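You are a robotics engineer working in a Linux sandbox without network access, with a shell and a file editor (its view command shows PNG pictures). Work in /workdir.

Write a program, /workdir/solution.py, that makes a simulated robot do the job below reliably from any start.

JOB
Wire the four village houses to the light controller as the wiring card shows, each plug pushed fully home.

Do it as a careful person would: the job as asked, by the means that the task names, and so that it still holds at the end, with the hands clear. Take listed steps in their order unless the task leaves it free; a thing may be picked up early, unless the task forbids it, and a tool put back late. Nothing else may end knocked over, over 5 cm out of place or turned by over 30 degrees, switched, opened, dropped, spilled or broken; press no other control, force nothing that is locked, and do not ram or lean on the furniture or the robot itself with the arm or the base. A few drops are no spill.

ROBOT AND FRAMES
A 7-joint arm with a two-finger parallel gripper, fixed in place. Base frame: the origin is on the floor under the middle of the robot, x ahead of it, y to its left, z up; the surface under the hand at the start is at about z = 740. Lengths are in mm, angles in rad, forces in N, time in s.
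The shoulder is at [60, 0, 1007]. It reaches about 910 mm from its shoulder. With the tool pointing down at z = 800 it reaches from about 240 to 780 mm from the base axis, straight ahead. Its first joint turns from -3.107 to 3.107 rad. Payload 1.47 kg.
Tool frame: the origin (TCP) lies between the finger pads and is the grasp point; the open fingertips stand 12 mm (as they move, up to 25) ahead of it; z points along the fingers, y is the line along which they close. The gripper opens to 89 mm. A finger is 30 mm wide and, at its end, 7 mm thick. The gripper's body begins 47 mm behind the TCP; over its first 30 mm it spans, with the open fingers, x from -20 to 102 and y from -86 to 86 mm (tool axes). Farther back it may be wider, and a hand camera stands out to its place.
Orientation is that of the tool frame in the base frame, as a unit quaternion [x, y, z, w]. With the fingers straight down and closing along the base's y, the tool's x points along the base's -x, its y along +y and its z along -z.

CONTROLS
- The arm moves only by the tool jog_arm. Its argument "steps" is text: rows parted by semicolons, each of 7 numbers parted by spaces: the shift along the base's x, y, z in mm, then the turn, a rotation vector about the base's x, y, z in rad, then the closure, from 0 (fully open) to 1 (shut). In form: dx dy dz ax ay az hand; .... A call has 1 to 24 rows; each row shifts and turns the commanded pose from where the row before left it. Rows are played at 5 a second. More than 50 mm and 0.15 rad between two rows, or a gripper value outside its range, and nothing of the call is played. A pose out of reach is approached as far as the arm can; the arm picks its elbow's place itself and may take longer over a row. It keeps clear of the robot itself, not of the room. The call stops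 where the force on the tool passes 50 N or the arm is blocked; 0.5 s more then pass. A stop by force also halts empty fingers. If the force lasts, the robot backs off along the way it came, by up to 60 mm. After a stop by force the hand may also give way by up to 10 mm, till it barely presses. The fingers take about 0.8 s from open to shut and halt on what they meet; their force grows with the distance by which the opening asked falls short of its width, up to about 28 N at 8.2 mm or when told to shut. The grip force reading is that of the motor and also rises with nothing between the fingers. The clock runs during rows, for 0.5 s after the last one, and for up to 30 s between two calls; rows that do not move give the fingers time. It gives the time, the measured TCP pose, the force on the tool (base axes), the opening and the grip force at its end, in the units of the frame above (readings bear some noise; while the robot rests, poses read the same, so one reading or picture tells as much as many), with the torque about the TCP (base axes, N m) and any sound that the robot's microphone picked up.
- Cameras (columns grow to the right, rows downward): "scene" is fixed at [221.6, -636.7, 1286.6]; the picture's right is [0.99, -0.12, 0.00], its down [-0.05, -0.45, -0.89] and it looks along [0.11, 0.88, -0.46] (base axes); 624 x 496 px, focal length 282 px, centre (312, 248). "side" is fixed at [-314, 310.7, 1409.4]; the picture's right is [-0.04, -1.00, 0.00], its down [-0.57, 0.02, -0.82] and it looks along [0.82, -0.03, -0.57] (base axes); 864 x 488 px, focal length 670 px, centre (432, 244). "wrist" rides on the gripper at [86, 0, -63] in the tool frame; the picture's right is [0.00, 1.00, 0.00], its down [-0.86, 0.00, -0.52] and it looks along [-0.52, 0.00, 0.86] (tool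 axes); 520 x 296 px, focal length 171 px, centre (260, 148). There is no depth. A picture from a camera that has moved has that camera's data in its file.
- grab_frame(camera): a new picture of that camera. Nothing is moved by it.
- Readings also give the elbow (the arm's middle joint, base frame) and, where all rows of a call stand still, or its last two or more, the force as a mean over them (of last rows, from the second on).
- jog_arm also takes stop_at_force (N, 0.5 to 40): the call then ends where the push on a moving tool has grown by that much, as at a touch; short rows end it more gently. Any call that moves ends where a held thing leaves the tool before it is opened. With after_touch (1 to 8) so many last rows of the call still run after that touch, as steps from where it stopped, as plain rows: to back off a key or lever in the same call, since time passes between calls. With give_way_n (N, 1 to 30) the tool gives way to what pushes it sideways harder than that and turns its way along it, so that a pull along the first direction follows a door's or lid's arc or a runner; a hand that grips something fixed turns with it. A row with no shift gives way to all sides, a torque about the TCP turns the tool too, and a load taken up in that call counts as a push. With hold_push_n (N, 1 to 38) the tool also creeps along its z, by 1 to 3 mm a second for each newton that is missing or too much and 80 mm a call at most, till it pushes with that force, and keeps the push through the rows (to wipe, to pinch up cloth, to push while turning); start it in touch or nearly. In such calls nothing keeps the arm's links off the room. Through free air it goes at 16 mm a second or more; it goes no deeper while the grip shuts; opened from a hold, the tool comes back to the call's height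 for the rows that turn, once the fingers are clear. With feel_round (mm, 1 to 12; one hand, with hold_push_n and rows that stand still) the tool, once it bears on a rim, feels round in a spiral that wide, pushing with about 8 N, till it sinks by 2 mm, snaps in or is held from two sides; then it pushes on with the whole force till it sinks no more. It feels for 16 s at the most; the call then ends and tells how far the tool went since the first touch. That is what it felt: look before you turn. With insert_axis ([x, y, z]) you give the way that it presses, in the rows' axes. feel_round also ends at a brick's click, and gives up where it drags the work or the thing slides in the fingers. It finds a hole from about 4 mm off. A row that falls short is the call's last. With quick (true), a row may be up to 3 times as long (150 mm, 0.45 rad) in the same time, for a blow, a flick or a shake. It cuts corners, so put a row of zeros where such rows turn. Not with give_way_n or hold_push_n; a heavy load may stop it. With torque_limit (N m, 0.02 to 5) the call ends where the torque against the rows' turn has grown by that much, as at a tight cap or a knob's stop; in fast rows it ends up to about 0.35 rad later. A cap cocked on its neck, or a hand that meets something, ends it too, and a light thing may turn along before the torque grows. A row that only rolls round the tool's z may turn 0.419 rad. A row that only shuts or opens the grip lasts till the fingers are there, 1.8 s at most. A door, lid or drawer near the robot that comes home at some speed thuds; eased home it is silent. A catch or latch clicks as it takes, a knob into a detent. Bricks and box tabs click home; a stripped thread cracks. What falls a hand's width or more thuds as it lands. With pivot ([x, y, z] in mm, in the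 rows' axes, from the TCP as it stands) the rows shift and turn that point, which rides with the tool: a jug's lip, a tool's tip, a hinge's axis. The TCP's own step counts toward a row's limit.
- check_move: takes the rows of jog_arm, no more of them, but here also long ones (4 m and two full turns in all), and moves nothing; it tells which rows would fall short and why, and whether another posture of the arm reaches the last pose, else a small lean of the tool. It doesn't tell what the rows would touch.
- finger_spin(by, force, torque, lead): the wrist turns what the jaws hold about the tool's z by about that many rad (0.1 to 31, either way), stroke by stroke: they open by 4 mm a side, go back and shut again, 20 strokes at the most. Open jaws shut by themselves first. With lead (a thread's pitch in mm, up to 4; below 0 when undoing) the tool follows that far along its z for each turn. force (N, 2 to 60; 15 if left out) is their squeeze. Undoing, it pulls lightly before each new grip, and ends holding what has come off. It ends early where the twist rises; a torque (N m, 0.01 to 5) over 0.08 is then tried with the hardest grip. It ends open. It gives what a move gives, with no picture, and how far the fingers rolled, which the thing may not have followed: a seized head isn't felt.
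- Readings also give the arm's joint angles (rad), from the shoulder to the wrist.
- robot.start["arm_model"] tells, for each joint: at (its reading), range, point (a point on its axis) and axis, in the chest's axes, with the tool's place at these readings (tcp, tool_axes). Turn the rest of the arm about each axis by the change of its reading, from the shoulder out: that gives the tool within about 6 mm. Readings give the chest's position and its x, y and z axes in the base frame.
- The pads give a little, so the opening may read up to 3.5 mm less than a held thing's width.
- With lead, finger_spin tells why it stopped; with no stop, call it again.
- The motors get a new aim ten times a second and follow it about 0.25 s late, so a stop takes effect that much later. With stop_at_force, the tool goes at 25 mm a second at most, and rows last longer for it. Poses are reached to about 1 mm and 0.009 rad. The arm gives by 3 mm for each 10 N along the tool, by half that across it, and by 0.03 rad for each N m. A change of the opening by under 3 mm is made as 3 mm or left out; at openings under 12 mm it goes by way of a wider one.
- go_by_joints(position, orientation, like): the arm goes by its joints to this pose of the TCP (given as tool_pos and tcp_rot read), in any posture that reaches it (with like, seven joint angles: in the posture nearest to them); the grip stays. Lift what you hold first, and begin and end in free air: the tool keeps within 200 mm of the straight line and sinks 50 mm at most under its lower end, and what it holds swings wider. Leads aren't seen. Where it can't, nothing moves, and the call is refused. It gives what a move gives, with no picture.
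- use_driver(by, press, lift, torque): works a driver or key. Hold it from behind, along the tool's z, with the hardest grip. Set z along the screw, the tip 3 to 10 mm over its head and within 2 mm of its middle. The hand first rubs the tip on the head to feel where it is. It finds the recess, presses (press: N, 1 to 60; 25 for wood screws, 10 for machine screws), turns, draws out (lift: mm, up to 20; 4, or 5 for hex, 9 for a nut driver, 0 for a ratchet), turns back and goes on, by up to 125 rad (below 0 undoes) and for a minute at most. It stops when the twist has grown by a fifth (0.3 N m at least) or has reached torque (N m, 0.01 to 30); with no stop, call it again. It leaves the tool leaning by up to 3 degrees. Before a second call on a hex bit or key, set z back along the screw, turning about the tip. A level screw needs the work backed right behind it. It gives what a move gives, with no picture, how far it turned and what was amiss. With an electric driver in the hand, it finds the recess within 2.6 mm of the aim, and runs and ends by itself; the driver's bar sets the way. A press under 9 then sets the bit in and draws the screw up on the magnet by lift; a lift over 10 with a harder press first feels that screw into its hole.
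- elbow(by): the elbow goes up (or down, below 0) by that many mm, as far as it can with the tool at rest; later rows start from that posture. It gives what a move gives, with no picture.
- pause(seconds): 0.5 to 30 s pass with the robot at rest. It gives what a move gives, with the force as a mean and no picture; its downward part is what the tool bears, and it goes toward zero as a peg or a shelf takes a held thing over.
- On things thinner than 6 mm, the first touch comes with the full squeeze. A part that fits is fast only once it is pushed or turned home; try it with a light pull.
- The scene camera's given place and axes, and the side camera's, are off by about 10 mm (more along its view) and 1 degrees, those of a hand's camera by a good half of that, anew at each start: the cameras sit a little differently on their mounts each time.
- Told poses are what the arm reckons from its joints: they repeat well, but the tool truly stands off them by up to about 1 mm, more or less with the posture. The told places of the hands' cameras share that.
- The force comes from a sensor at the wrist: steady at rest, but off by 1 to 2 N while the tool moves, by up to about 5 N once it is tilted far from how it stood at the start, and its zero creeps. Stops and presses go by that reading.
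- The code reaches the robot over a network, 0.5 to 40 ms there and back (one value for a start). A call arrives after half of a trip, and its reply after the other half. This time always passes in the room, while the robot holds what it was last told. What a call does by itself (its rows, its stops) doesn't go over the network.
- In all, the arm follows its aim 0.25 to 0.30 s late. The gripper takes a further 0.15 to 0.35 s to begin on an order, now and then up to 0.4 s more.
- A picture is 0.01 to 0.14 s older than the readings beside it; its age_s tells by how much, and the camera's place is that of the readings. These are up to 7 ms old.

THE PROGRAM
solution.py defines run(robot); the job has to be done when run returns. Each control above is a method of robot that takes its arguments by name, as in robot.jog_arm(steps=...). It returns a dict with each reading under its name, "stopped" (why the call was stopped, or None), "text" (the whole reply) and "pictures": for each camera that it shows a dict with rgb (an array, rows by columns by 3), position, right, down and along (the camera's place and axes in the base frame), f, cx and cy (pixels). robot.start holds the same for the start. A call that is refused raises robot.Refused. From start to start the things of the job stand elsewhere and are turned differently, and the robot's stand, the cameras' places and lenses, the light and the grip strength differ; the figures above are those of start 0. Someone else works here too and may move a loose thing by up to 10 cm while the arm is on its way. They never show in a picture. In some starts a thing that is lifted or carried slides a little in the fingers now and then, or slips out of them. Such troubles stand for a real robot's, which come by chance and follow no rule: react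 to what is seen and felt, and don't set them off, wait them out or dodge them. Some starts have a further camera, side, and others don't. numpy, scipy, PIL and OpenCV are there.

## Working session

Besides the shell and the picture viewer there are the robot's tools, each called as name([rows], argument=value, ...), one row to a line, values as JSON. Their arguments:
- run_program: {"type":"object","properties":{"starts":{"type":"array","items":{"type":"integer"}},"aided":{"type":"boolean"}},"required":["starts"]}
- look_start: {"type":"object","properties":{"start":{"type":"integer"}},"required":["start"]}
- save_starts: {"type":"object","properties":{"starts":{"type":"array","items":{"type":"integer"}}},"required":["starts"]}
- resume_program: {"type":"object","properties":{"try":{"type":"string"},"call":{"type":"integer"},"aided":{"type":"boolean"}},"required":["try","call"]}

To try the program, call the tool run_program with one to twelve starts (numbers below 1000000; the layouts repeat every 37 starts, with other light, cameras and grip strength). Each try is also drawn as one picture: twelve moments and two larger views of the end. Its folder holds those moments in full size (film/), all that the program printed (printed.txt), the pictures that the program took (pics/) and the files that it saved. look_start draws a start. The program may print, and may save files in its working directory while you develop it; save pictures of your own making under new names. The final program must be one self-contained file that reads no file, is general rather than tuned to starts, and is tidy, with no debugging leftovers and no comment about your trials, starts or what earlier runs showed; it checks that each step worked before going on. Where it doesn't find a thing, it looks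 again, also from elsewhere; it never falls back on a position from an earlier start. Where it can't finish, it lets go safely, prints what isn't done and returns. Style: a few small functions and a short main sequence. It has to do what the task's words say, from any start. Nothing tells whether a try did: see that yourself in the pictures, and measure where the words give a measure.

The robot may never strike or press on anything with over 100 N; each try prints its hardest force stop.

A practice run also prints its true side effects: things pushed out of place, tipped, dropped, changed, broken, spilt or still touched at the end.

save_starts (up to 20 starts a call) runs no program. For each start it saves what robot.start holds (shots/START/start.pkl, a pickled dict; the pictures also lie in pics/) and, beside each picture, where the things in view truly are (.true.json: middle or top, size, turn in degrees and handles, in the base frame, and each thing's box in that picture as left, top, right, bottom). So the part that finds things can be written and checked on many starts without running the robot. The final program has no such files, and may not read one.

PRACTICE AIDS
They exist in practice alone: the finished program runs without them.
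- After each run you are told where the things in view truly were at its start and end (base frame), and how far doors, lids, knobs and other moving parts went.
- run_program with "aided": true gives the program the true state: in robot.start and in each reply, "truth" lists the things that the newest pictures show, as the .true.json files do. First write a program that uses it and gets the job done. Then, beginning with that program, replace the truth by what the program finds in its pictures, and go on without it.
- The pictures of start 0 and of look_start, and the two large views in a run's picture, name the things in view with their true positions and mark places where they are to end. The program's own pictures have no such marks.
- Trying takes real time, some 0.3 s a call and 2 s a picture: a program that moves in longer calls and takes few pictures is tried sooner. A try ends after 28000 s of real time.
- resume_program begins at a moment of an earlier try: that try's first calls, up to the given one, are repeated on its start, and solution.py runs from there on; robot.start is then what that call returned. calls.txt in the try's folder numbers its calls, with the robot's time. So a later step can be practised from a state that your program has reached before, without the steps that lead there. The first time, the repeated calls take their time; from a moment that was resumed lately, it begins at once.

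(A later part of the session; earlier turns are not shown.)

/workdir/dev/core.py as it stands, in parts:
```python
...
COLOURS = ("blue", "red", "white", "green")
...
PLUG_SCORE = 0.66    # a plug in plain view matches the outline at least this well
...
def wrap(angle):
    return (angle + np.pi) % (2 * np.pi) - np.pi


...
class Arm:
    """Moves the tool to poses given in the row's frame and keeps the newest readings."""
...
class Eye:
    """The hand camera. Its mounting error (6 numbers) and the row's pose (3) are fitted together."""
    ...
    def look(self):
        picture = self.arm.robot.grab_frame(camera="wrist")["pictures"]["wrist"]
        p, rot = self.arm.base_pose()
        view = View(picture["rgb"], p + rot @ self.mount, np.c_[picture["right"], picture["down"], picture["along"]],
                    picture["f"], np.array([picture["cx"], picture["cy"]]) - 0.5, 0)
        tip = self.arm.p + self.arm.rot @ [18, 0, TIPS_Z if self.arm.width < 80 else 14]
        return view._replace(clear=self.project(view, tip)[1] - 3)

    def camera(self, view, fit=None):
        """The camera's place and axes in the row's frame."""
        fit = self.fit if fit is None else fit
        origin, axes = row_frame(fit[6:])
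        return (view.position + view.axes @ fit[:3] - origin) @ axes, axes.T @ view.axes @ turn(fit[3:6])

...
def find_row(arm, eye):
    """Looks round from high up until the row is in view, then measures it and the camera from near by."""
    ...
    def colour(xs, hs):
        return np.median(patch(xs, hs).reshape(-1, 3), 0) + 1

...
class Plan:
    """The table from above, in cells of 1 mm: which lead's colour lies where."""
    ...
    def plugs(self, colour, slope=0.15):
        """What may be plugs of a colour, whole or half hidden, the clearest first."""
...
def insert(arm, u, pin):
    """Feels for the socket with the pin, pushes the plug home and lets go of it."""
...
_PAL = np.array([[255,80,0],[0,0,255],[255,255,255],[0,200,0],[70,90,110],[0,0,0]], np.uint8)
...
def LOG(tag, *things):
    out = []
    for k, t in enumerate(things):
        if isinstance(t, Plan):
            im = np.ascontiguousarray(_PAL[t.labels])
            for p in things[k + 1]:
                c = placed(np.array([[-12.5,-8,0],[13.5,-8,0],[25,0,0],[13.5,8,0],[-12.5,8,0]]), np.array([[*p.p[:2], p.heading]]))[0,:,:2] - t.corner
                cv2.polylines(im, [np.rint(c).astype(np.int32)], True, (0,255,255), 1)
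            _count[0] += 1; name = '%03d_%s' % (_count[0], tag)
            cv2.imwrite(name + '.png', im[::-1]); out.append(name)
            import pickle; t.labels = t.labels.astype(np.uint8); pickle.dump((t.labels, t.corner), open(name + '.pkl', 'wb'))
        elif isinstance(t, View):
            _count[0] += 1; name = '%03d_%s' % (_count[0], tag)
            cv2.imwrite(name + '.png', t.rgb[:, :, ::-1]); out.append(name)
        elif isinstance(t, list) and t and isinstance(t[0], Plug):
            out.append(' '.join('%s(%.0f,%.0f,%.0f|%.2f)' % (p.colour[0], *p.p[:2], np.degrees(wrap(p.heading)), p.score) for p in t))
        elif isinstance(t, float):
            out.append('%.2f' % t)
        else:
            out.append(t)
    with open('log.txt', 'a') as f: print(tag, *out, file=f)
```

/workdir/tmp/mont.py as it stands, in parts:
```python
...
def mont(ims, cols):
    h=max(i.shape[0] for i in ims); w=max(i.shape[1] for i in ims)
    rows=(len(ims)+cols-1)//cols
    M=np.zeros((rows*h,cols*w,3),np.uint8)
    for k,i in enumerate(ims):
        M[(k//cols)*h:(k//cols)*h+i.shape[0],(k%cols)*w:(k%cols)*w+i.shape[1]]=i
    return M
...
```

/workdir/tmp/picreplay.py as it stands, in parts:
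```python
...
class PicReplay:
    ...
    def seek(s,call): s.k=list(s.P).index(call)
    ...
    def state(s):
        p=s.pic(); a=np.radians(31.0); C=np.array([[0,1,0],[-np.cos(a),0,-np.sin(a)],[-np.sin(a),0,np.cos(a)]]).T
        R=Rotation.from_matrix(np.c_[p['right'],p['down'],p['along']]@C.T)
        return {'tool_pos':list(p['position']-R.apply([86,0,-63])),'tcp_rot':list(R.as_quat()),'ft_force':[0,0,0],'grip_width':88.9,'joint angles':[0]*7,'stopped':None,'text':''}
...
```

View /workdir/tmp/a.png

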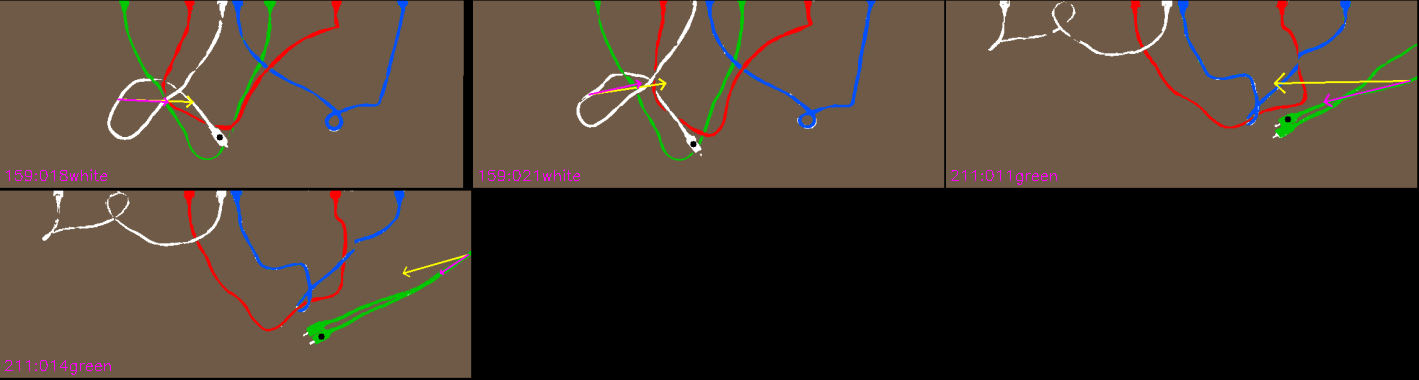

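run_program(starts=[248,216,217,218,219,220,221,222,223,224,225,227])

```text
start 248: the program ran to its end; ended at 1237 s after 657 calls; force stops 0; side effects: none; picture: runs/032_start248/film.png
truly, at the start (base frame, mm): white lead middle [341.0, 352.0, 743.0]; white plug middle [425.0, 223.0, 746.0], turned 43.0 degrees; white plug middle [457.0, 254.0, 746.0], turned 44.0 degrees; green lead middle [702.0, 63.0, 744.0]; green plug middle [547.0, 77.0, 747.0], turned 83.0 degrees; green plug middle [562.0, 120.0, 747.0], turned 77.0 degrees; red lead middle [369.0, 423.0, 743.0]; red plug middle [504.0, 355.0, 746.0], turned 60.0 degrees; red plug middle [516.0, 386.0, 746.0], turned 73.0 degrees; blue lead middle [608.0, 115.0, 742.0]; blue plug middle [532.0, 247.0, 746.0], turned 22.0 degrees; blue plug middle [573.0, 264.0, 746.0], turned 22.0 degrees
truly, at the end (base frame, mm): white lead middle [426.0, 413.0, 765.0]; white plug middle [554.0, 403.0, 780.0], turned 135.0 degrees; white plug middle [374.0, 583.0, 780.0], turned 135.0 degrees; green lead middle [431.0, 354.0, 755.0]; green plug middle [455.0, 502.0, 780.0], turned -46.0 degrees; green plug middle [619.0, 338.0, 780.0], turned -46.0 degrees; red lead middle [545.0, 240.0, 760.0]; red plug middle [686.0, 271.0, 780.0], turned 136.0 degrees; red plug middle [521.0, 436.0, 780.0], turned 135.0 degrees; blue lead middle [567.0, 278.0, 764.0]; blue plug middle [586.0, 370.0, 780.0], turned -47.0 degrees; blue plug middle [767.0, 190.0, 780.0], turned -46.0 degrees
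white lead: a move was stopped
All eight plugs are home.

start 216: the program ran to its end; ended at 972 s after 572 calls; force stops 0; side effects: none; picture: runs/032_start216/film.png
truly, at the start (base frame, mm): white lead middle [364.0, 291.0, 742.0]; white plug middle [378.0, 138.0, 746.0], turned 13.0 degrees; white plug middle [420.0, 148.0, 746.0], turned 13.0 degrees; green lead middle [638.0, -50.0, 742.0]; green plug middle [490.0, -12.0, 746.0], turned 67.0 degrees; green plug middle [507.0, 29.0, 746.0], turned 67.0 degrees; red lead middle [381.0, 409.0, 742.0]; red plug middle [445.0, 280.0, 746.0], turned 19.0 degrees; red plug middle [486.0, 294.0, 746.0], turned 19.0 degrees; blue lead middle [671.0, 112.0, 742.0]; blue plug middle [548.0, 180.0, 746.0], turned 72.0 degrees; blue plug middle [561.0, 222.0, 746.0], turned 72.0 degrees
truly, at the end (base frame, mm): white lead middle [348.0, 343.0, 763.0]; white plug middle [519.0, 297.0, 780.0], turned -45.0 degrees; white plug middle [338.0, 477.0, 780.0], turned 135.0 degrees; green lead middle [400.0, 227.0, 756.0]; green plug middle [420.0, 396.0, 780.0], turned -45.0 degrees; green plug middle [584.0, 232.0, 780.0], turned -45.0 degrees; red lead middle [515.0, 197.0, 759.0]; red plug middle [650.0, 165.0, 780.0], turned 135.0 degrees; red plug middle [486.0, 329.0, 780.0], turned 135.0 degrees; blue lead middle [538.0, 88.0, 754.0]; blue plug middle [551.0, 264.0, 780.0], turned -45.0 degrees; blue plug middle [732.0, 84.0, 780.0], turned -45.0 degrees
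All eight plugs are home.

start 217: the program ran to its end; ended at 1624 s after 788 calls; force stops 0; side effects: none; picture: runs/032_start217/film.png
truly, at the start (base frame, mm): white lead middle [386.0, 338.0, 742.0]; white plug middle [480.0, 218.0, 746.0], turned 45.0 degrees; white plug middle [511.0, 250.0, 746.0], turned 45.0 degrees; green lead middle [619.0, -72.0, 742.0]; green plug middle [507.0, 32.0, 746.0], turned 39.0 degrees; green plug middle [541.0, 60.0, 746.0], turned 39.0 degrees; red lead middle [345.0, 448.0, 742.0]; red plug middle [455.0, 342.0, 746.0], turned 54.0 degrees; red plug middle [480.0, 378.0, 746.0], turned 54.0 degrees; blue lead middle [742.0, 81.0, 742.0]; blue plug middle [624.0, 163.0, 746.0], turned 64.0 degrees; blue plug middle [643.0, 202.0, 746.0], turned 64.0 degrees
truly, at the end (base frame, mm): white lead middle [390.0, 383.0, 763.0]; white plug middle [374.0, 513.0, 780.0], turned 135.0 degrees; white plug middle [554.0, 332.0, 780.0], turned 135.0 degrees; green lead middle [432.0, 264.0, 757.0]; green plug middle [455.0, 431.0, 780.0], turned -45.0 degrees; green plug middle [619.0, 267.0, 780.0], turned -45.0 degrees; red lead middle [540.0, 254.0, 759.0]; red plug middle [686.0, 201.0, 780.0], turned 135.0 degrees; red plug middle [521.0, 365.0, 779.0], turned 137.0 degrees; blue lead middle [574.0, 121.0, 755.0]; blue plug middle [587.0, 300.0, 780.0], turned -45.0 degrees; blue plug middle [767.0, 119.0, 780.0], turned -45.0 degrees
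white lead: the plug is not where it was
white lead: a move was stopped
red lead: something lies under the fingers
All eight plugs are home.

start 218: the program ran to its end; ended at 1321 s after 681 calls; force stops 0; side effects: none; picture: runs/032_start218/film.png
truly, at the start (base frame, mm): white lead middle [219.0, 298.0, 742.0]; white plug middle [329.0, 193.0, 746.0], turned 55.0 degrees; white plug middle [355.0, 229.0, 746.0], turned 55.0 degrees; green lead middle [541.0, 60.0, 742.0]; green plug middle [400.0, 119.0, 746.0], turned 59.0 degrees; green plug middle [422.0, 156.0, 746.0], turned 59.0 degrees; red lead middle [174.0, 542.0, 742.0]; red plug middle [320.0, 499.0, 746.0], turned 82.0 degrees; red plug middle [327.0, 542.0, 746.0], turned 82.0 degrees; blue lead middle [641.0, 119.0, 742.0]; blue plug middle [532.0, 226.0, 746.0], turned 37.0 degrees; blue plug middle [567.0, 253.0, 746.0], turned 37.0 degrees; scrap tray middle [-43.0, 820.0, 760.0], turned -45.0 degrees
truly, at the end (base frame, mm): white lead middle [339.0, 446.0, 771.0]; white plug middle [483.0, 403.0, 780.0], turned 135.0 degrees; white plug middle [303.0, 583.0, 780.0], turned 135.0 degrees; green lead middle [373.0, 319.0, 755.0]; green plug middle [384.0, 502.0, 780.0], turned -45.0 degrees; green plug middle [548.0, 338.0, 780.0], turned -45.0 degrees; red lead middle [437.0, 330.0, 763.0]; red plug middle [615.0, 271.0, 780.0], turned 135.0 degrees; red plug middle [451.0, 435.0, 780.0], turned -49.0 degrees; blue lead middle [606.0, 224.0, 765.0]; blue plug middle [696.0, 190.0, 780.0], turned -45.0 degrees; blue plug middle [516.0, 370.0, 780.0], turned -46.0 degrees
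blue lead: a move was stopped
blue lead: something lies under the fingers
blue lead: a move was stopped
All eight plugs are home.

start 219: the program ran to its end; ended at 2479 s after 1052 calls; force stops 0; side effects: none; picture: runs/032_start219/film.png
truly, at the start (base frame, mm): white lead middle [310.0, 448.0, 743.0]; white plug middle [408.0, 331.0, 746.0], turned 52.0 degrees; white plug middle [437.0, 364.0, 746.0], turned 45.0 degrees; green lead middle [570.0, 64.0, 742.0]; green plug middle [453.0, 162.0, 746.0], turned 42.0 degrees; green plug middle [485.0, 192.0, 746.0], turned 42.0 degrees; red lead middle [341.0, 487.0, 743.0]; red plug middle [471.0, 410.0, 746.0], turned 66.0 degrees; red plug middle [491.0, 449.0, 746.0], turned 67.0 degrees; blue lead middle [693.0, 180.0, 742.0]; blue plug middle [589.0, 280.0, 746.0], turned 54.0 degrees; blue plug middle [615.0, 315.0, 746.0], turned 54.0 degrees
truly, at the end (base frame, mm): white lead middle [381.0, 519.0, 753.0]; white plug middle [519.0, 438.0, 780.0], turned 136.0 degrees; white plug middle [338.0, 619.0, 780.0], turned 135.0 degrees; green lead middle [459.0, 421.0, 754.0]; green plug middle [420.0, 537.0, 780.0], turned -45.0 degrees; green plug middle [584.0, 373.0, 780.0], turned -46.0 degrees; red lead middle [545.0, 282.0, 760.0]; red plug middle [650.0, 307.0, 780.0], turned 135.0 degrees; red plug middle [486.0, 471.0, 780.0], turned -45.0 degrees; blue lead middle [587.0, 273.0, 761.0]; blue plug middle [551.0, 406.0, 780.0], turned -46.0 degrees; blue plug middle [732.0, 225.0, 780.0], turned 136.0 degrees
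red lead: a move was stopped
red lead: the plug is not where it was
red lead: the fingers missed the cable
red lead: the plug is not where it was
blue lead: the plug is not where it was
blue lead: something lies under the fingers
blue lead: something lies under the fingers
blue lead: something lies under the fingers
blue lead: something lies under the fingers
blue lead: something lies under the fingers
All eight plugs are home.

start 220: the program ran to its end; ended at 4313 s after 1665 calls; force stops 0; side effects: none; picture: runs/032_start220/film.png
truly, at the start (base frame, mm): white lead middle [190.0, 315.0, 742.0]; white plug middle [303.0, 213.0, 746.0], turned 56.0 degrees; white plug middle [328.0, 249.0, 746.0], turned 56.0 degrees; green lead middle [555.0, 120.0, 744.0]; green plug middle [398.0, 129.0, 746.0], turned 81.0 degrees; green plug middle [415.0, 171.0, 746.0], turned 84.0 degrees; red lead middle [330.0, 415.0, 742.0]; red plug middle [431.0, 312.0, 746.0], turned 37.0 degrees; red plug middle [467.0, 338.0, 746.0], turned 37.0 degrees; blue lead middle [589.0, 126.0, 743.0]; blue plug middle [478.0, 230.0, 746.0], turned 39.0 degrees; blue plug middle [512.0, 259.0, 746.0], turned 43.0 degrees
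truly, at the end (base frame, mm): white lead middle [339.0, 284.0, 756.0]; white plug middle [519.0, 297.0, 780.0], turned 136.0 degrees; white plug middle [338.0, 477.0, 780.0], turned 135.0 degrees; green lead middle [443.0, 211.0, 766.0]; green plug middle [420.0, 396.0, 780.0], turned 136.0 degrees; green plug middle [584.0, 232.0, 780.0], turned -47.0 degrees; red lead middle [534.0, 152.0, 758.0]; red plug middle [650.0, 165.0, 780.0], turned 136.0 degrees; red plug middle [486.0, 329.0, 780.0], turned 136.0 degrees; blue lead middle [576.0, 107.0, 763.0]; blue plug middle [551.0, 264.0, 780.0], turned -45.0 degrees; blue plug middle [732.0, 84.0, 780.0], turned 135.0 degrees
blue lead: something lies under the fingers
blue lead: a move was stopped
blue lead: a move was stopped
blue lead: something lies under the fingers
blue lead: something lies under the fingers
blue lead: something lies under the fingers
blue lead: a move was stopped
blue lead: something lies under the fingers
blue lead: something lies under the fingers
blue lead: a move was stopped
blue lead: something lies under the fingers
blue lead: something lies under the fingers
blue lead: something lies under the fingers
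blue lead: something lies under the fingers
blue lead: something lies under the fingers
blue lead: something lies under the fingers
blue lead: something lies under the fingers
blue lead: a move was stopped
blue lead: something lies under the fingers
All eight plugs are home.

start 221: the program ran to its end; ended at 1387 s after 724 calls; force stops 0; side effects: none; picture: runs/032_start221/film.png
truly, at the start (base frame, mm): white lead middle [282.0, 110.0, 742.0]; white plug middle [319.0, -38.0, 746.0], turned 22.0 degrees; white plug middle [360.0, -21.0, 746.0], turned 22.0 degrees; green lead middle [381.0, -407.0, 742.0]; green plug middle [336.0, -261.0, 746.0], turned 9.0 degrees; green plug middle [379.0, -254.0, 746.0], turned 9.0 degrees; red lead middle [485.0, 75.0, 742.0]; red plug middle [458.0, -67.0, 746.0], turned -19.0 degrees; red plug middle [500.0, -81.0, 746.0], turned -19.0 degrees; blue lead middle [453.0, -269.0, 742.0]; blue plug middle [359.0, -149.0, 746.0], turned 30.0 degrees; blue plug middle [397.0, -127.0, 746.0], turned 29.0 degrees; wiring card middle [799.0, -22.0, 917.0], turned -87.0 degrees
truly, at the end (base frame, mm): white lead middle [390.0, 71.0, 757.0]; white plug middle [527.0, -57.0, 780.0], turned 90.0 degrees; white plug middle [527.0, 198.0, 780.0], turned 90.0 degrees; green lead middle [407.0, -52.0, 758.0]; green plug middle [527.0, 83.0, 780.0], turned -92.0 degrees; green plug middle [527.0, -149.0, 780.0], turned -90.0 degrees; red lead middle [428.0, -129.0, 756.0]; red plug middle [527.0, -243.0, 780.0], turned 90.0 degrees; red plug middle [527.0, -11.0, 780.0], turned 92.0 degrees; blue lead middle [460.0, -267.0, 760.0]; blue plug middle [527.0, -103.0, 780.0], turned -91.0 degrees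; blue plug middle [526.0, -358.0, 779.0], turned 95.0 degrees
blue lead: a move was stopped
blue lead: the plug did not go into its socket
All eight plugs are home.

start 222: the program ran to its end; ended at 1159 s after 637 calls; force stops 0; side effects: none; picture: runs/032_start222/film.png
truly, at the start (base frame, mm): white lead middle [332.0, 421.0, 742.0]; white plug middle [427.0, 300.0, 746.0], turned 46.0 degrees; white plug middle [457.0, 333.0, 746.0], turned 46.0 degrees; green lead middle [553.0, 145.0, 742.0]; green plug middle [401.0, 156.0, 746.0], turned 78.0 degrees; green plug middle [410.0, 199.0, 746.0], turned 78.0 degrees; red lead middle [252.0, 569.0, 742.0]; red plug middle [374.0, 475.0, 746.0], turned 49.0 degrees; red plug middle [377.0, 490.0, 746.0], turned 57.0 degrees; blue lead middle [643.0, 189.0, 743.0]; blue plug middle [498.0, 228.0, 746.0], turned 71.0 degrees; blue plug middle [512.0, 270.0, 746.0], turned 71.0 degrees
truly, at the end (base frame, mm): white lead middle [317.0, 449.0, 763.0]; white plug middle [483.0, 403.0, 780.0], turned 135.0 degrees; white plug middle [303.0, 583.0, 780.0], turned -45.0 degrees; green lead middle [372.0, 318.0, 755.0]; green plug middle [384.0, 502.0, 780.0], turned -44.0 degrees; green plug middle [548.0, 338.0, 780.0], turned -45.0 degrees; red lead middle [483.0, 344.0, 754.0]; red plug middle [615.0, 271.0, 780.0], turned 136.0 degrees; red plug middle [451.0, 435.0, 780.0], turned 135.0 degrees; blue lead middle [602.0, 211.0, 760.0]; blue plug middle [516.0, 370.0, 780.0], turned -45.0 degrees; blue plug middle [696.0, 190.0, 780.0], turned -44.0 degrees
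white lead: something lies under the fingers
white lead: a move was stopped
All eight plugs are home.

start 223: the program ran to its end; ended at 1152 s after 623 calls; force stops 0; side effects: none; picture: runs/032_start223/film.png
truly, at the start (base frame, mm): white lead middle [238.0, 424.0, 742.0]; white plug middle [333.0, 304.0, 746.0], turned 47.0 degrees; white plug middle [363.0, 336.0, 746.0], turned 47.0 degrees; green lead middle [685.0, 101.0, 742.0]; green plug middle [534.0, 128.0, 746.0], turned 72.0 degrees; green plug middle [548.0, 170.0, 746.0], turned 72.0 degrees; red lead middle [366.0, 542.0, 742.0]; red plug middle [443.0, 421.0, 746.0], turned 22.0 degrees; red plug middle [483.0, 438.0, 746.0], turned 22.0 degrees; blue lead middle [713.0, 205.0, 742.0]; blue plug middle [580.0, 255.0, 746.0], turned 77.0 degrees; blue plug middle [589.0, 298.0, 746.0], turned 77.0 degrees
truly, at the end (base frame, mm): white lead middle [373.0, 394.0, 756.0]; white plug middle [554.0, 403.0, 780.0], turned 135.0 degrees; white plug middle [374.0, 583.0, 780.0], turned 135.0 degrees; green lead middle [441.0, 324.0, 755.0]; green plug middle [455.0, 502.0, 780.0], turned -46.0 degrees; green plug middle [619.0, 338.0, 780.0], turned -45.0 degrees; red lead middle [565.0, 285.0, 757.0]; red plug middle [686.0, 271.0, 780.0], turned 135.0 degrees; red plug middle [521.0, 435.0, 780.0], turned -45.0 degrees; blue lead middle [613.0, 216.0, 755.0]; blue plug middle [587.0, 370.0, 780.0], turned -45.0 degrees; blue plug middle [767.0, 190.0, 780.0], turned -45.0 degrees
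green lead: something lies under the fingers
All eight plugs are home.

start 224: the program ran to its end; ended at 1363 s after 707 calls; force stops 0; side effects: none; picture: runs/032_start224/film.png
truly, at the start (base frame, mm): white lead middle [175.0, 286.0, 742.0]; white plug middle [295.0, 191.0, 746.0], turned 60.0 degrees; white plug middle [317.0, 228.0, 746.0], turned 60.0 degrees; green lead middle [537.0, 84.0, 742.0]; green plug middle [385.0, 103.0, 746.0], turned 74.0 degrees; green plug middle [397.0, 146.0, 746.0], turned 74.0 degrees; red lead middle [249.0, 351.0, 742.0]; red plug middle [389.0, 291.0, 746.0], turned 75.0 degrees; red plug middle [401.0, 333.0, 746.0], turned 75.0 degrees; blue lead middle [714.0, 45.0, 743.0]; blue plug middle [616.0, 143.0, 746.0], turned 57.0 degrees; blue plug middle [640.0, 180.0, 746.0], turned 57.0 degrees
truly, at the end (base frame, mm): white lead middle [333.0, 290.0, 755.0]; white plug middle [519.0, 297.0, 780.0], turned 135.0 degrees; white plug middle [338.0, 477.0, 780.0], turned 135.0 degrees; green lead middle [468.0, 277.0, 761.0]; green plug middle [420.0, 396.0, 780.0], turned -45.0 degrees; green plug middle [584.0, 232.0, 780.0], turned -45.0 degrees; red lead middle [497.0, 199.0, 765.0]; red plug middle [650.0, 165.0, 780.0], turned 135.0 degrees; red plug middle [486.0, 329.0, 780.0], turned 136.0 degrees; blue lead middle [536.0, 89.0, 754.0]; blue plug middle [551.0, 264.0, 780.0], turned -46.0 degrees; blue plug middle [732.0, 84.0, 780.0], turned -45.0 degrees
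blue lead: a move was stopped
blue lead: something lies under the fingers
All eight plugs are home.

start 225: the program ran to its end; ended at 878 s after 574 calls; force stops 0; side effects: none; picture: runs/032_start225/film.png
truly, at the start (base frame, mm): white lead middle [352.0, 107.0, 742.0]; white plug middle [271.0, -23.0, 746.0], turned -24.0 degrees; white plug middle [311.0, -40.0, 746.0], turned -24.0 degrees; green lead middle [384.0, -478.0, 744.0]; green plug middle [297.0, -356.0, 746.0], turned 13.0 degrees; green plug middle [338.0, -332.0, 746.0], turned 33.0 degrees; red lead middle [441.0, 19.0, 742.0]; red plug middle [370.0, -107.0, 746.0], turned -36.0 degrees; red plug middle [406.0, -133.0, 746.0], turned -36.0 degrees; blue lead middle [423.0, -441.0, 743.0]; blue plug middle [436.0, -289.0, 746.0], turned -12.0 degrees; blue plug middle [479.0, -299.0, 746.0], turned -12.0 degrees
truly, at the end (base frame, mm): white lead middle [493.0, 18.0, 753.0]; white plug middle [527.0, -157.0, 780.0], turned 90.0 degrees; white plug middle [527.0, 98.0, 780.0], turned -89.0 degrees; green lead middle [472.0, -191.0, 769.0]; green plug middle [527.0, -17.0, 780.0], turned -90.0 degrees; green plug middle [527.0, -249.0, 780.0], turned 90.0 degrees; red lead middle [409.0, -241.0, 759.0]; red plug middle [527.0, -343.0, 780.0], turned 90.0 degrees; red plug middle [527.0, -111.0, 780.0], turned 91.0 degrees; blue lead middle [418.0, -304.0, 763.0]; blue plug middle [527.0, -203.0, 780.0], turned -91.0 degrees; blue plug middle [526.0, -458.0, 780.0], turned -90.0 degrees
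blue lead: the hand did not get there
white lead: the hand did not get there
white lead: the hand did not get there
All eight plugs are home.

start 227: the program ran to its end; ended at 787 s after 502 calls; force stops 0; side effects: none; picture: runs/032_start227/film.png
truly, at the start (base frame, mm): white lead middle [414.0, 190.0, 742.0]; white plug middle [334.0, 61.0, 746.0], turned -23.0 degrees; white plug middle [374.0, 43.0, 746.0], turned -24.0 degrees; green lead middle [351.0, -286.0, 742.0]; green plug middle [271.0, -155.0, 746.0], turned 23.0 degrees; green plug middle [312.0, -138.0, 746.0], turned 23.0 degrees; red lead middle [309.0, 49.0, 744.0]; red plug middle [368.0, -89.0, 746.0], turned 30.0 degrees; red plug middle [406.0, -67.0, 746.0], turned 30.0 degrees; blue lead middle [503.0, -357.0, 742.0]; blue plug middle [452.0, -224.0, 746.0], turned 28.0 degrees; blue plug middle [491.0, -203.0, 746.0], turned 28.0 degrees
truly, at the end (base frame, mm): white lead middle [391.0, 22.0, 756.0]; white plug middle [527.0, -107.0, 780.0], turned 90.0 degrees; white plug middle [527.0, 148.0, 780.0], turned 91.0 degrees; green lead middle [388.0, -84.0, 754.0]; green plug middle [527.0, 33.0, 780.0], turned -90.0 degrees; green plug middle [527.0, -199.0, 780.0], turned -91.0 degrees; red lead middle [410.0, -171.0, 762.0]; red plug middle [527.0, -293.0, 780.0], turned 90.0 degrees; red plug middle [527.0, -61.0, 780.0], turned 90.0 degrees; blue lead middle [392.0, -266.0, 755.0]; blue plug middle [527.0, -153.0, 780.0], turned -90.0 degrees; blue plug middle [527.0, -408.0, 780.0], turned -89.0 degrees
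white lead: the hand did not get there
All eight plugs are home.
```

```bash
cd /workdir; cmp solution.py tmp/solution_v032.py && echo same; cat tmp/depth.py; python3 tmp/depth.py <<'E'
248: 554 403 374 583 455 502 619 338 686 271 521 436 586 370 767 190
216: 519 297 338 477 420 396 584 232 650 165 486 329 551 264 732 84
217: 374 513 554 332 455 431 619 267 686 201 521 365 587 300 767 119
218: 483 403 303 583 384 502 548 338 615 271 451 435 696 190 516 370
219: 519 438 338 619 420 537 584 373 650 307 486 471 551 406 732 225
220: 519 297 338 477 420 396 584 232 650 165 486 329 551 264 732 84
221: 527 -57 527 198 527 83 527 -149 527 -243 527 -11 527 -103 526 -358
222: 483 403 303 583 384 502 548 338 615 271 451 435 516 370 696 190
223: 554 403 374 583 455 502 619 338 686 271 521 435 587 370 767 190
224: 519 297 338 477 420 396 584 232 650 165 486 329 551 264 732 84
225: 527 -157 527 98 527 -17 527 -249 527 -343 527 -111 527 -203 526 -458
227: 527 -107 527 148 527 33 527 -199 527 -293 527 -61 527 -153 527 -408
E
cat tmp/endpics.py
```

```text
same
"""usage: depth.py  < lines 'start: w x y; w x y; g..'   prints each plug's offset from the line through the others"""
import sys, numpy as np
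U={'w':(-278,-23),'g':(-163,69),'r':(-69,163),'b':(23,278)}
for line in sys.stdin:
    if not line.strip(): continue
    name,rest=line.split(':')
    P=np.array([float(x) for x in rest.replace(',',' ').split()]).reshape(8,2)
    cols='wwggrrbb'
    best=None
    for drop in range(8):
        Q=np.delete(P,drop,0); c=Q.mean(0); d=np.linalg.svd(Q-c)[2]
        e=abs((Q-c)@d[1]).max()
        if best is None or e<best[0]: best=(e,c,d)
    e,c,d=best
    n=d[1]*np.sign(d[1]@c); u=np.array([n[1],-n[0]])
    us=(P-P.mean(0))@u; ns=(P-c)@n
    ok=all(np.allclose(sorted(us[[i,i+1]]),U[cols[i]],atol=2.5) for i in range(0,8,2))
    o=np.argsort(us)
    print(name,'wiring ok' if ok else 'WRONG',' '.join(f"{cols[k]}{us[k]:.0f}:{ns[k]:+.1f}" for k in o))
248 wiring ok w-278:+0.0 g-163:+0.0 r-70:+0.0 w-23:+0.0 b23:-0.7 g69:-0.0 r164:-0.0 b278:-0.0
216 wiring ok w-278:-0.4 g-163:+0.3 r-69:-0.4 w-23:+0.3 b23:-0.4 g69:+0.3 r163:-0.4 b278:+0.3
217 wiring ok w-278:+0.4 g-163:-0.3 r-70:-0.3 w-23:-0.3 b23:+0.4 g69:-0.3 r163:+0.4 b278:-0.4
218 wiring ok w-278:-0.0 g-163:-0.0 r-69:-0.0 w-23:+0.0 b23:-0.0 g69:-0.0 r163:+0.0 b278:-0.0
219 wiring ok w-279:-0.0 g-163:+0.0 r-69:-0.0 w-23:+0.0 b23:+0.0 g69:+0.0 r163:-0.0 b279:-0.0
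220 wiring ok w-278:-0.4 g-163:+0.3 r-69:-0.4 w-23:+0.3 b23:-0.4 g69:+0.3 r163:-0.4 b278:+0.3
221 wiring ok w-278:+0.0 g-163:+0.0 r-69:+0.0 w-23:+0.0 b23:+0.0 g69:+0.0 r163:+0.0 b278:-1.0
222 wiring ok w-278:-0.0 g-163:+0.0 r-69:+0.0 w-23:+0.0 b23:-0.0 g69:+0.0 r163:+0.0 b278:-0.0
223 wiring ok w-278:+0.0 g-163:+0.0 r-69:-0.7 w-23:+0.0 b23:-0.0 g69:-0.0 r163:-0.0 b278:-0.0
224 wiring ok w-278:-0.4 g-163:+0.3 r-69:-0.4 w-23:+0.3 b23:-0.4 g69:+0.3 r163:-0.4 b278:+0.3
225 wiring ok w-278:+0.0 g-163:+0.0 r-69:+0.0 w-23:+0.0 b23:+0.0 g69:+0.0 r163:+0.0 b278:-1.0
227 wiring ok w-278:+0.0 g-163:+0.0 r-69:+0.0 w-23:+0.0 b23:+0.0 g69:+0.0 r163:+0.0 b278:+0.0
import sys,glob,cv2,numpy as np
def pics(d):
    fs=sorted(glob.glob(d+'/pics/*_wrist.png'),key=lambda f:int(f.split('/')[-1].split('_')[0]))[1:]
    g=[(int(l.split()[0]),float(l.split()[1])) for l in open(d+'/calls.txt') if 'grab_frame' in l]
    return dict(zip([k for k,_ in g],fs))
if __name__=='__main__':
    ims=[]
    for a in sys.argv[1:]:
        d,k=a.split(':'); P=pics('runs/'+d); k=int(k)
        f=P[k] if k>0 else list(P.values())[k]
        im=cv2.resize(cv2.imread(f),None,fx=1.5,fy=1.5,interpolation=cv2.INTER_CUBIC); cv2.putText(im,a,(5,15),0,0.5,(0,255,255)); ims.append(im)
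    if len(ims)%2: ims.append(ims[0]*0)
    cv2.imwrite('tmp/a.png',np.vstack([np.hstack(ims[i:i+2]) for i in range(0,len(ims),2)]))
```

```bash
cd /workdir; for s in 225 227; do echo == $s; tail -215 runs/032_start$s/calls.txt | awk '{d=$2-p; p=$2; if($4!="jog_arm"|| d>2.6) printf "%s %s(%.1f) ", $1,$4=="jog_arm"?"j":$4,d} END{print ""}'; done; ls runs/032_start221/film; python3 tmp/endpics.py 032_start221:-3 032_start221:-1 032_start225:-3 032_start225:-1 032_start217:-2 032_start227:-2
```

```text
== 225
360 elbow(591.1) 362 grab_frame(0.0) 363 elbow(1.3) 365 grab_frame(0.1) 366 elbow(0.8) 367 j(2.8) 368 grab_frame(0.0) 369 elbow(0.9) 370 j(5.2) 372 grab_frame(0.0) 379 j(3.6) 380 j(6.0) 381 j(3.6) 398 j(4.9) 400 j(5.4) 403 grab_frame(0.0) 407 grab_frame(0.0) 411 grab_frame(0.0) 412 elbow(1.3) 414 j(5.3) 432 j(4.8) 433 elbow(0.9) 450 j(4.9) 452 j(3.1) 453 elbow(1.1) 454 j(3.1) 470 j(4.8) 472 j(3.3) 473 elbow(1.3) 474 j(5.3) 475 j(3.5) 492 j(4.9) 493 elbow(0.8) 512 j(4.8) 513 elbow(0.9) 532 j(4.9) 533 elbow(0.8) 553 j(4.9) 554 elbow(0.8) 573 j(4.9) 
== 227
288 grab_frame(472.6) 290 grab_frame(0.0) 291 elbow(1.1) 293 grab_frame(0.1) 294 elbow(0.8) 295 j(5.5) 297 grab_frame(0.0) 304 j(3.7) 305 j(4.6) 306 j(3.7) 322 j(4.9) 324 j(3.2) 325 grab_frame(0.0) 327 grab_frame(0.0) 328 elbow(1.2) 330 grab_frame(0.0) 331 elbow(0.8) 333 grab_frame(0.0) 334 elbow(1.1) 335 j(3.6) 337 grab_frame(0.1) 344 j(3.7) 345 j(8.2) 346 j(3.7) 358 j(4.9) 360 j(5.3) 363 grab_frame(0.0) 367 grab_frame(0.0) 368 elbow(1.3) 372 grab_frame(0.1) 373 elbow(1.1) 374 elbow(1.0) 376 j(5.3) 392 j(5.7) 393 elbow(1.7) 412 j(4.9) 428 j(4.9) 444 j(4.9) 460 j(4.9) 477 j(4.9) 494 j(4.8) 496 j(3.6) 497 elbow(0.9) 498 j(5.3) 499 j(2.6) 502 j(3.8) 
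00_0s.png
01_39s.png
02_93s.png
03_132s.png
04_208s.png
05_302s.png
06_487s.png
07_676s.png
08_837s.png
09_982s.png
10_1208s.png
11_1387s.png
```

View /workdir/tmp/a.png

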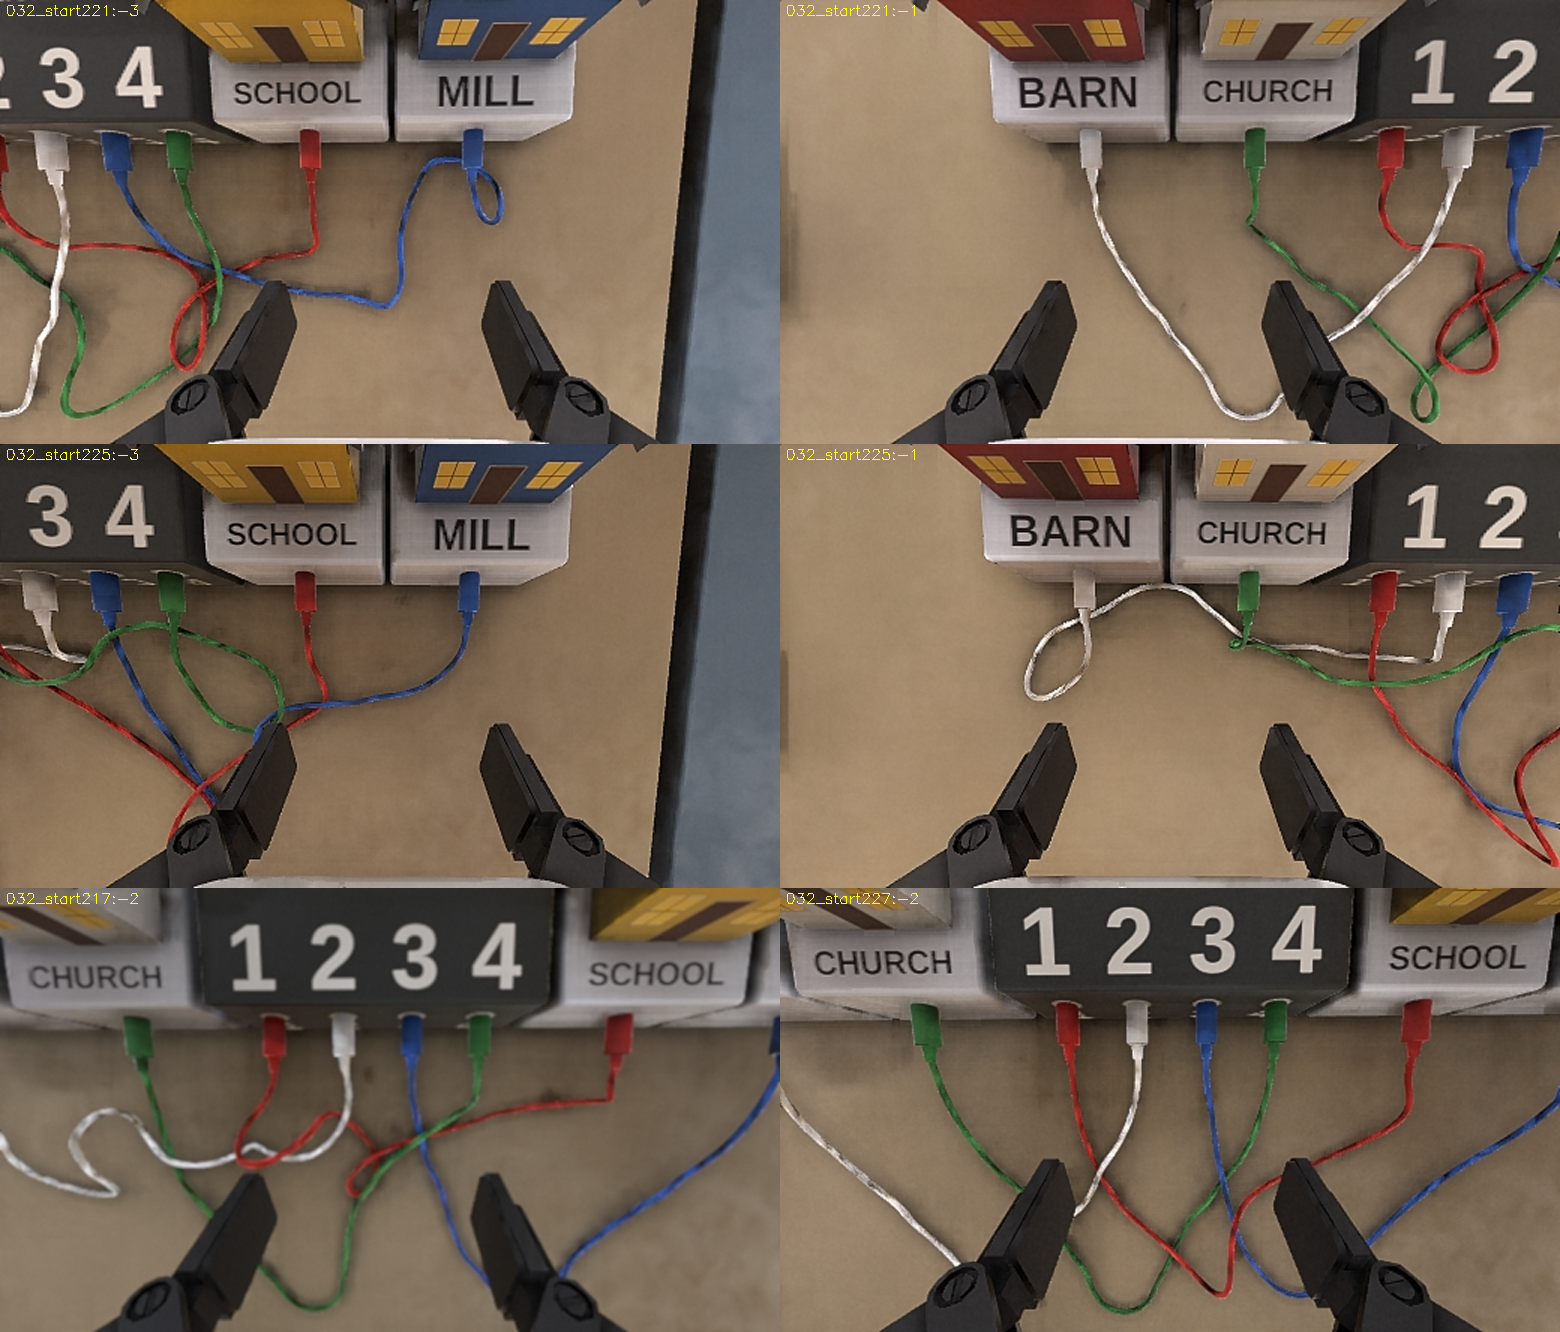

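```bash
cd /workdir; cat > tmp/replan2.py <<'E'
"""replan2.py RUN from to [stride]: calibrated maps of a single-file try"""
import sys,json,numpy as np,cv2; sys.path.insert(0,'dev'); sys.path.insert(0,'tmp')
import core; from core import *; from picreplay import PicReplay; from mont import mont
core.LOG=lambda *a:None
r=PicReplay('runs/'+sys.argv[1]); arm=Arm(r); eye=Eye(arm); find_row(arm,eye); print(eye.fit*[1,1,1,1000,1000,1000,1,1,57.3])
lo,hi=int(sys.argv[2]),int(sys.argv[3]); stride=int(sys.argv[4]) if len(sys.argv)>4 else 1; ims=[]; grp=[]; cnt=0
for k in r.P:
    if not lo<=k<=hi: continue
    r.seek(k); arm.reply=r.state(); v=eye.look(); pos,ax=eye.camera(v)
    if abs(ax[1,0])>0.9 and pos[2]>200 and ax[2,2]<-0.9: grp.append(v)
    else: grp=[]
    if len(grp)==4:
        cnt+=1; views,grp=grp,[]
        if cnt%stride: continue
        plan=Plan(eye,views); im=np.ascontiguousarray(core._PAL[plan.labels])
        print(k,' '.join('%s(%.0f,%.0f,%.0f|%.2f)'%(p.colour[0],*p.p[:2],np.degrees(wrap(p.heading)),p.score) for c in COLOURS for p in plan.plugs(c) if p.score>PLUG_SCORE and p.p[1]<-25))
        im=cv2.resize(cv2.copyMakeBorder(im[::-1,220:900],0,3,0,3,cv2.BORDER_CONSTANT),None,fx=.56,fy=.56,interpolation=cv2.INTER_AREA); cv2.putText(im,str(k),(3,165),0,.5,(255,0,255),1); ims.append(im)
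print(cnt,'surveys'); cv2.imwrite('tmp/a.png',mont(ims[:28],4))
E
python3 tmp/replan2.py 032_start220 0 2000 2
```

```text
[ -0.8  -9.8  -5.    1.    4.   -3.3 547.  290.6 -45. ]
73 b(-6,-87,173|0.91) b(-3,-44,175|0.85) w(-127,-181,11|0.91) w(-118,-224,11|0.82) g(9,-216,-145|0.86) g(-9,-173,-140|0.73)
160 b(-8,-43,177|0.87) w(-127,-181,11|0.91) w(-119,-224,10|0.88) g(-10,-174,-142|0.88) g(8,-216,-147|0.90)
209 b(-5,-34,168|0.83) w(-128,-181,11|0.92) w(-119,-224,11|0.79) g(-10,-174,-148|0.91) g(8,-216,-146|0.86)
255 w(-125,-183,11|0.89) w(-116,-226,11|0.89) g(-17,-232,-132|0.91) g(-36,-195,-139|0.87)
316 b(33,-89,67|0.74) b(-3,-153,52|0.66) w(-133,-226,18|0.91) g(-60,-205,-132|0.84) g(-42,-223,-111|0.74)
377 b(69,-56,111|0.90)
422 b(72,-48,120|0.93) g(191,-238,162|0.90)
483 b(79,-45,113|0.74) g(225,-162,129|0.94)
556 b(76,-47,79|0.87)
629 b(19,-80,142|0.80)
675 b(-142,-140,31|0.87)
770 b(-136,-142,27|0.87)
843 b(-129,-140,27|0.86)
908 b(-127,-141,23|0.87)
1006 b(-125,-140,24|0.91)
1062 b(-38,-161,-139|0.86)
1115 b(-67,-158,-125|0.73)
1172 b(-69,-158,-119|0.71)
1220 b(-42,-186,-88|0.78)
1290 b(-19,-182,-98|0.74)
1348 
1444 
45 surveys
```

View /workdir/tmp/a.png

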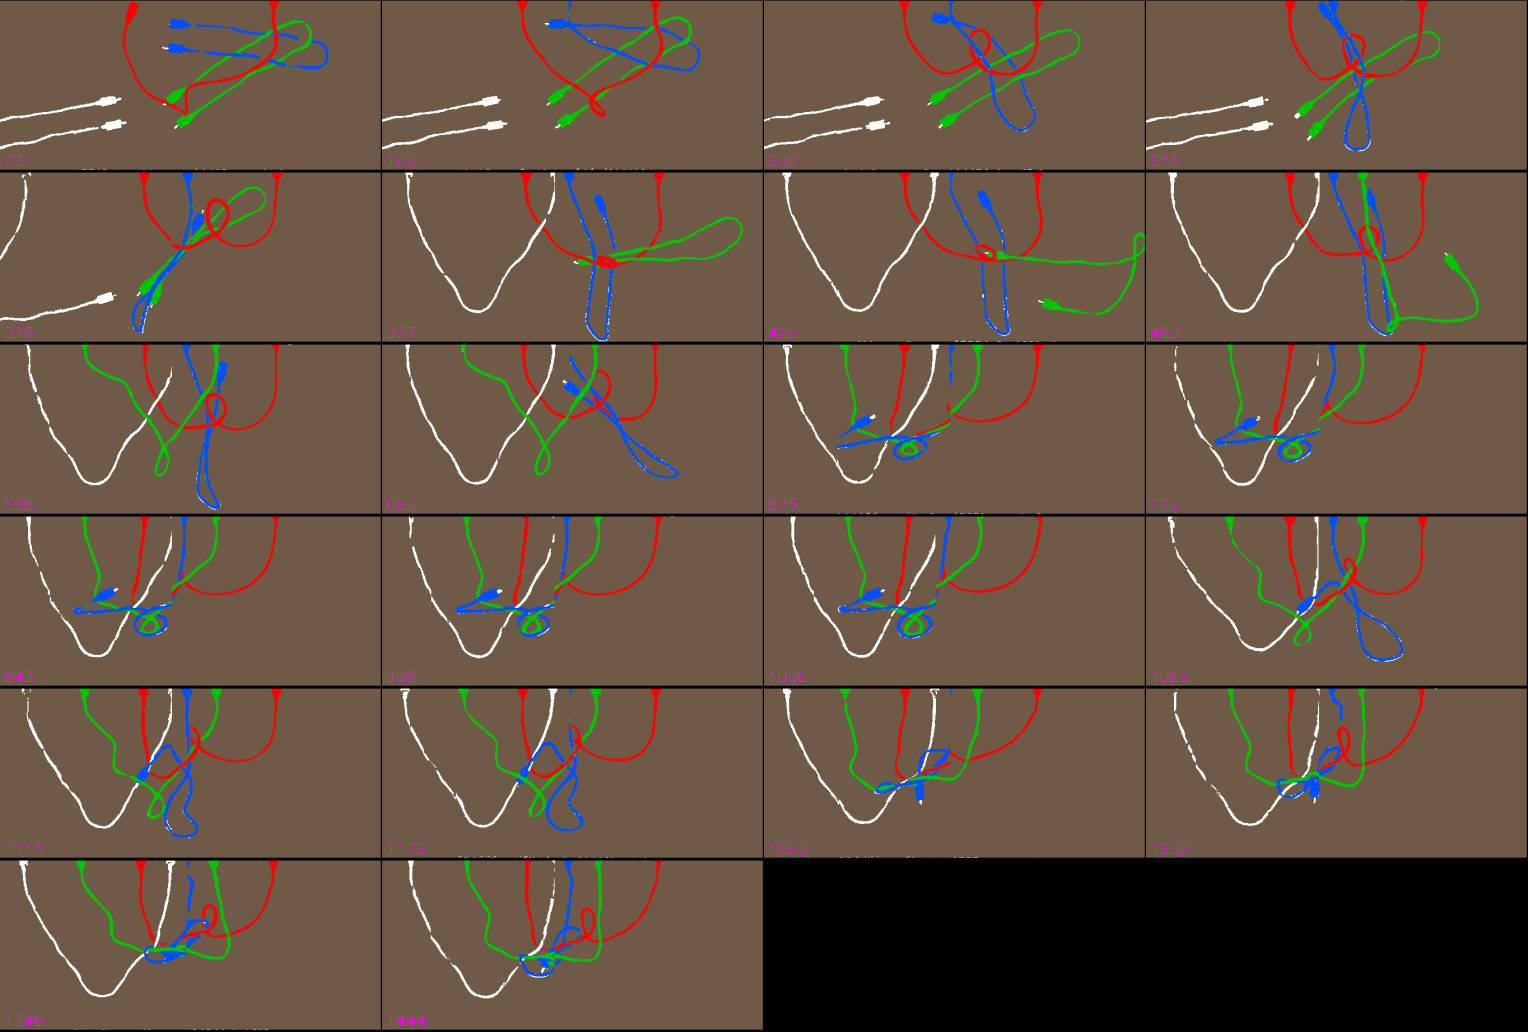

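View /workdir/runs/032_start220/film.png

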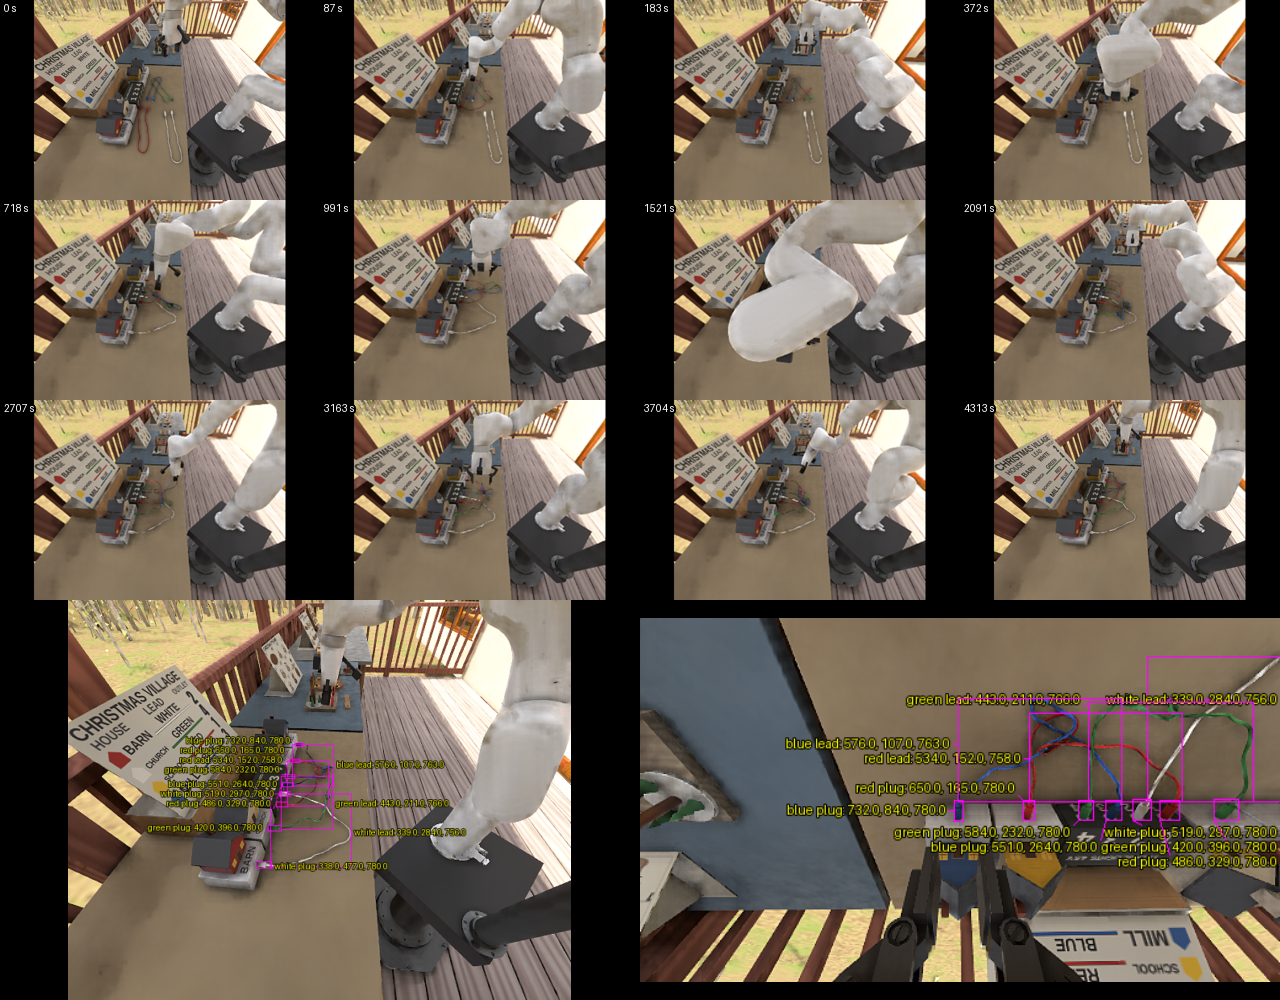

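```bash
cd /workdir; cmp solution.py runs/032_start220/solution.py && echo "solution.py is the file that ran"; grep -nE "open\(|pickle|LOG|truth|sys\.path|imwrite|sleep" solution.py; grep -n "^import\|^from" solution.py; for d in runs/032_*; do tail -1 $d/printed.txt; done | sort | uniq -c; cat runs/032_*/printed.txt | sed 's/^[a-z]* lead: //' | sort | uniq -c
```

```text
solution.py is the file that ran
7:from collections import namedtuple
8:from contextlib import suppress
9:from itertools import permutations
11:import cv2
12:import numpy as np
13:from scipy.optimize import least_squares
14:from scipy.spatial.transform import Rotation
     12 All eight plugs are home.
     12 All eight plugs are home.
     13 a move was stopped
     24 something lies under the fingers
      1 the fingers missed the cable
      4 the hand did not get there
      1 the plug did not go into its socket
      4 the plug is not where it was
```

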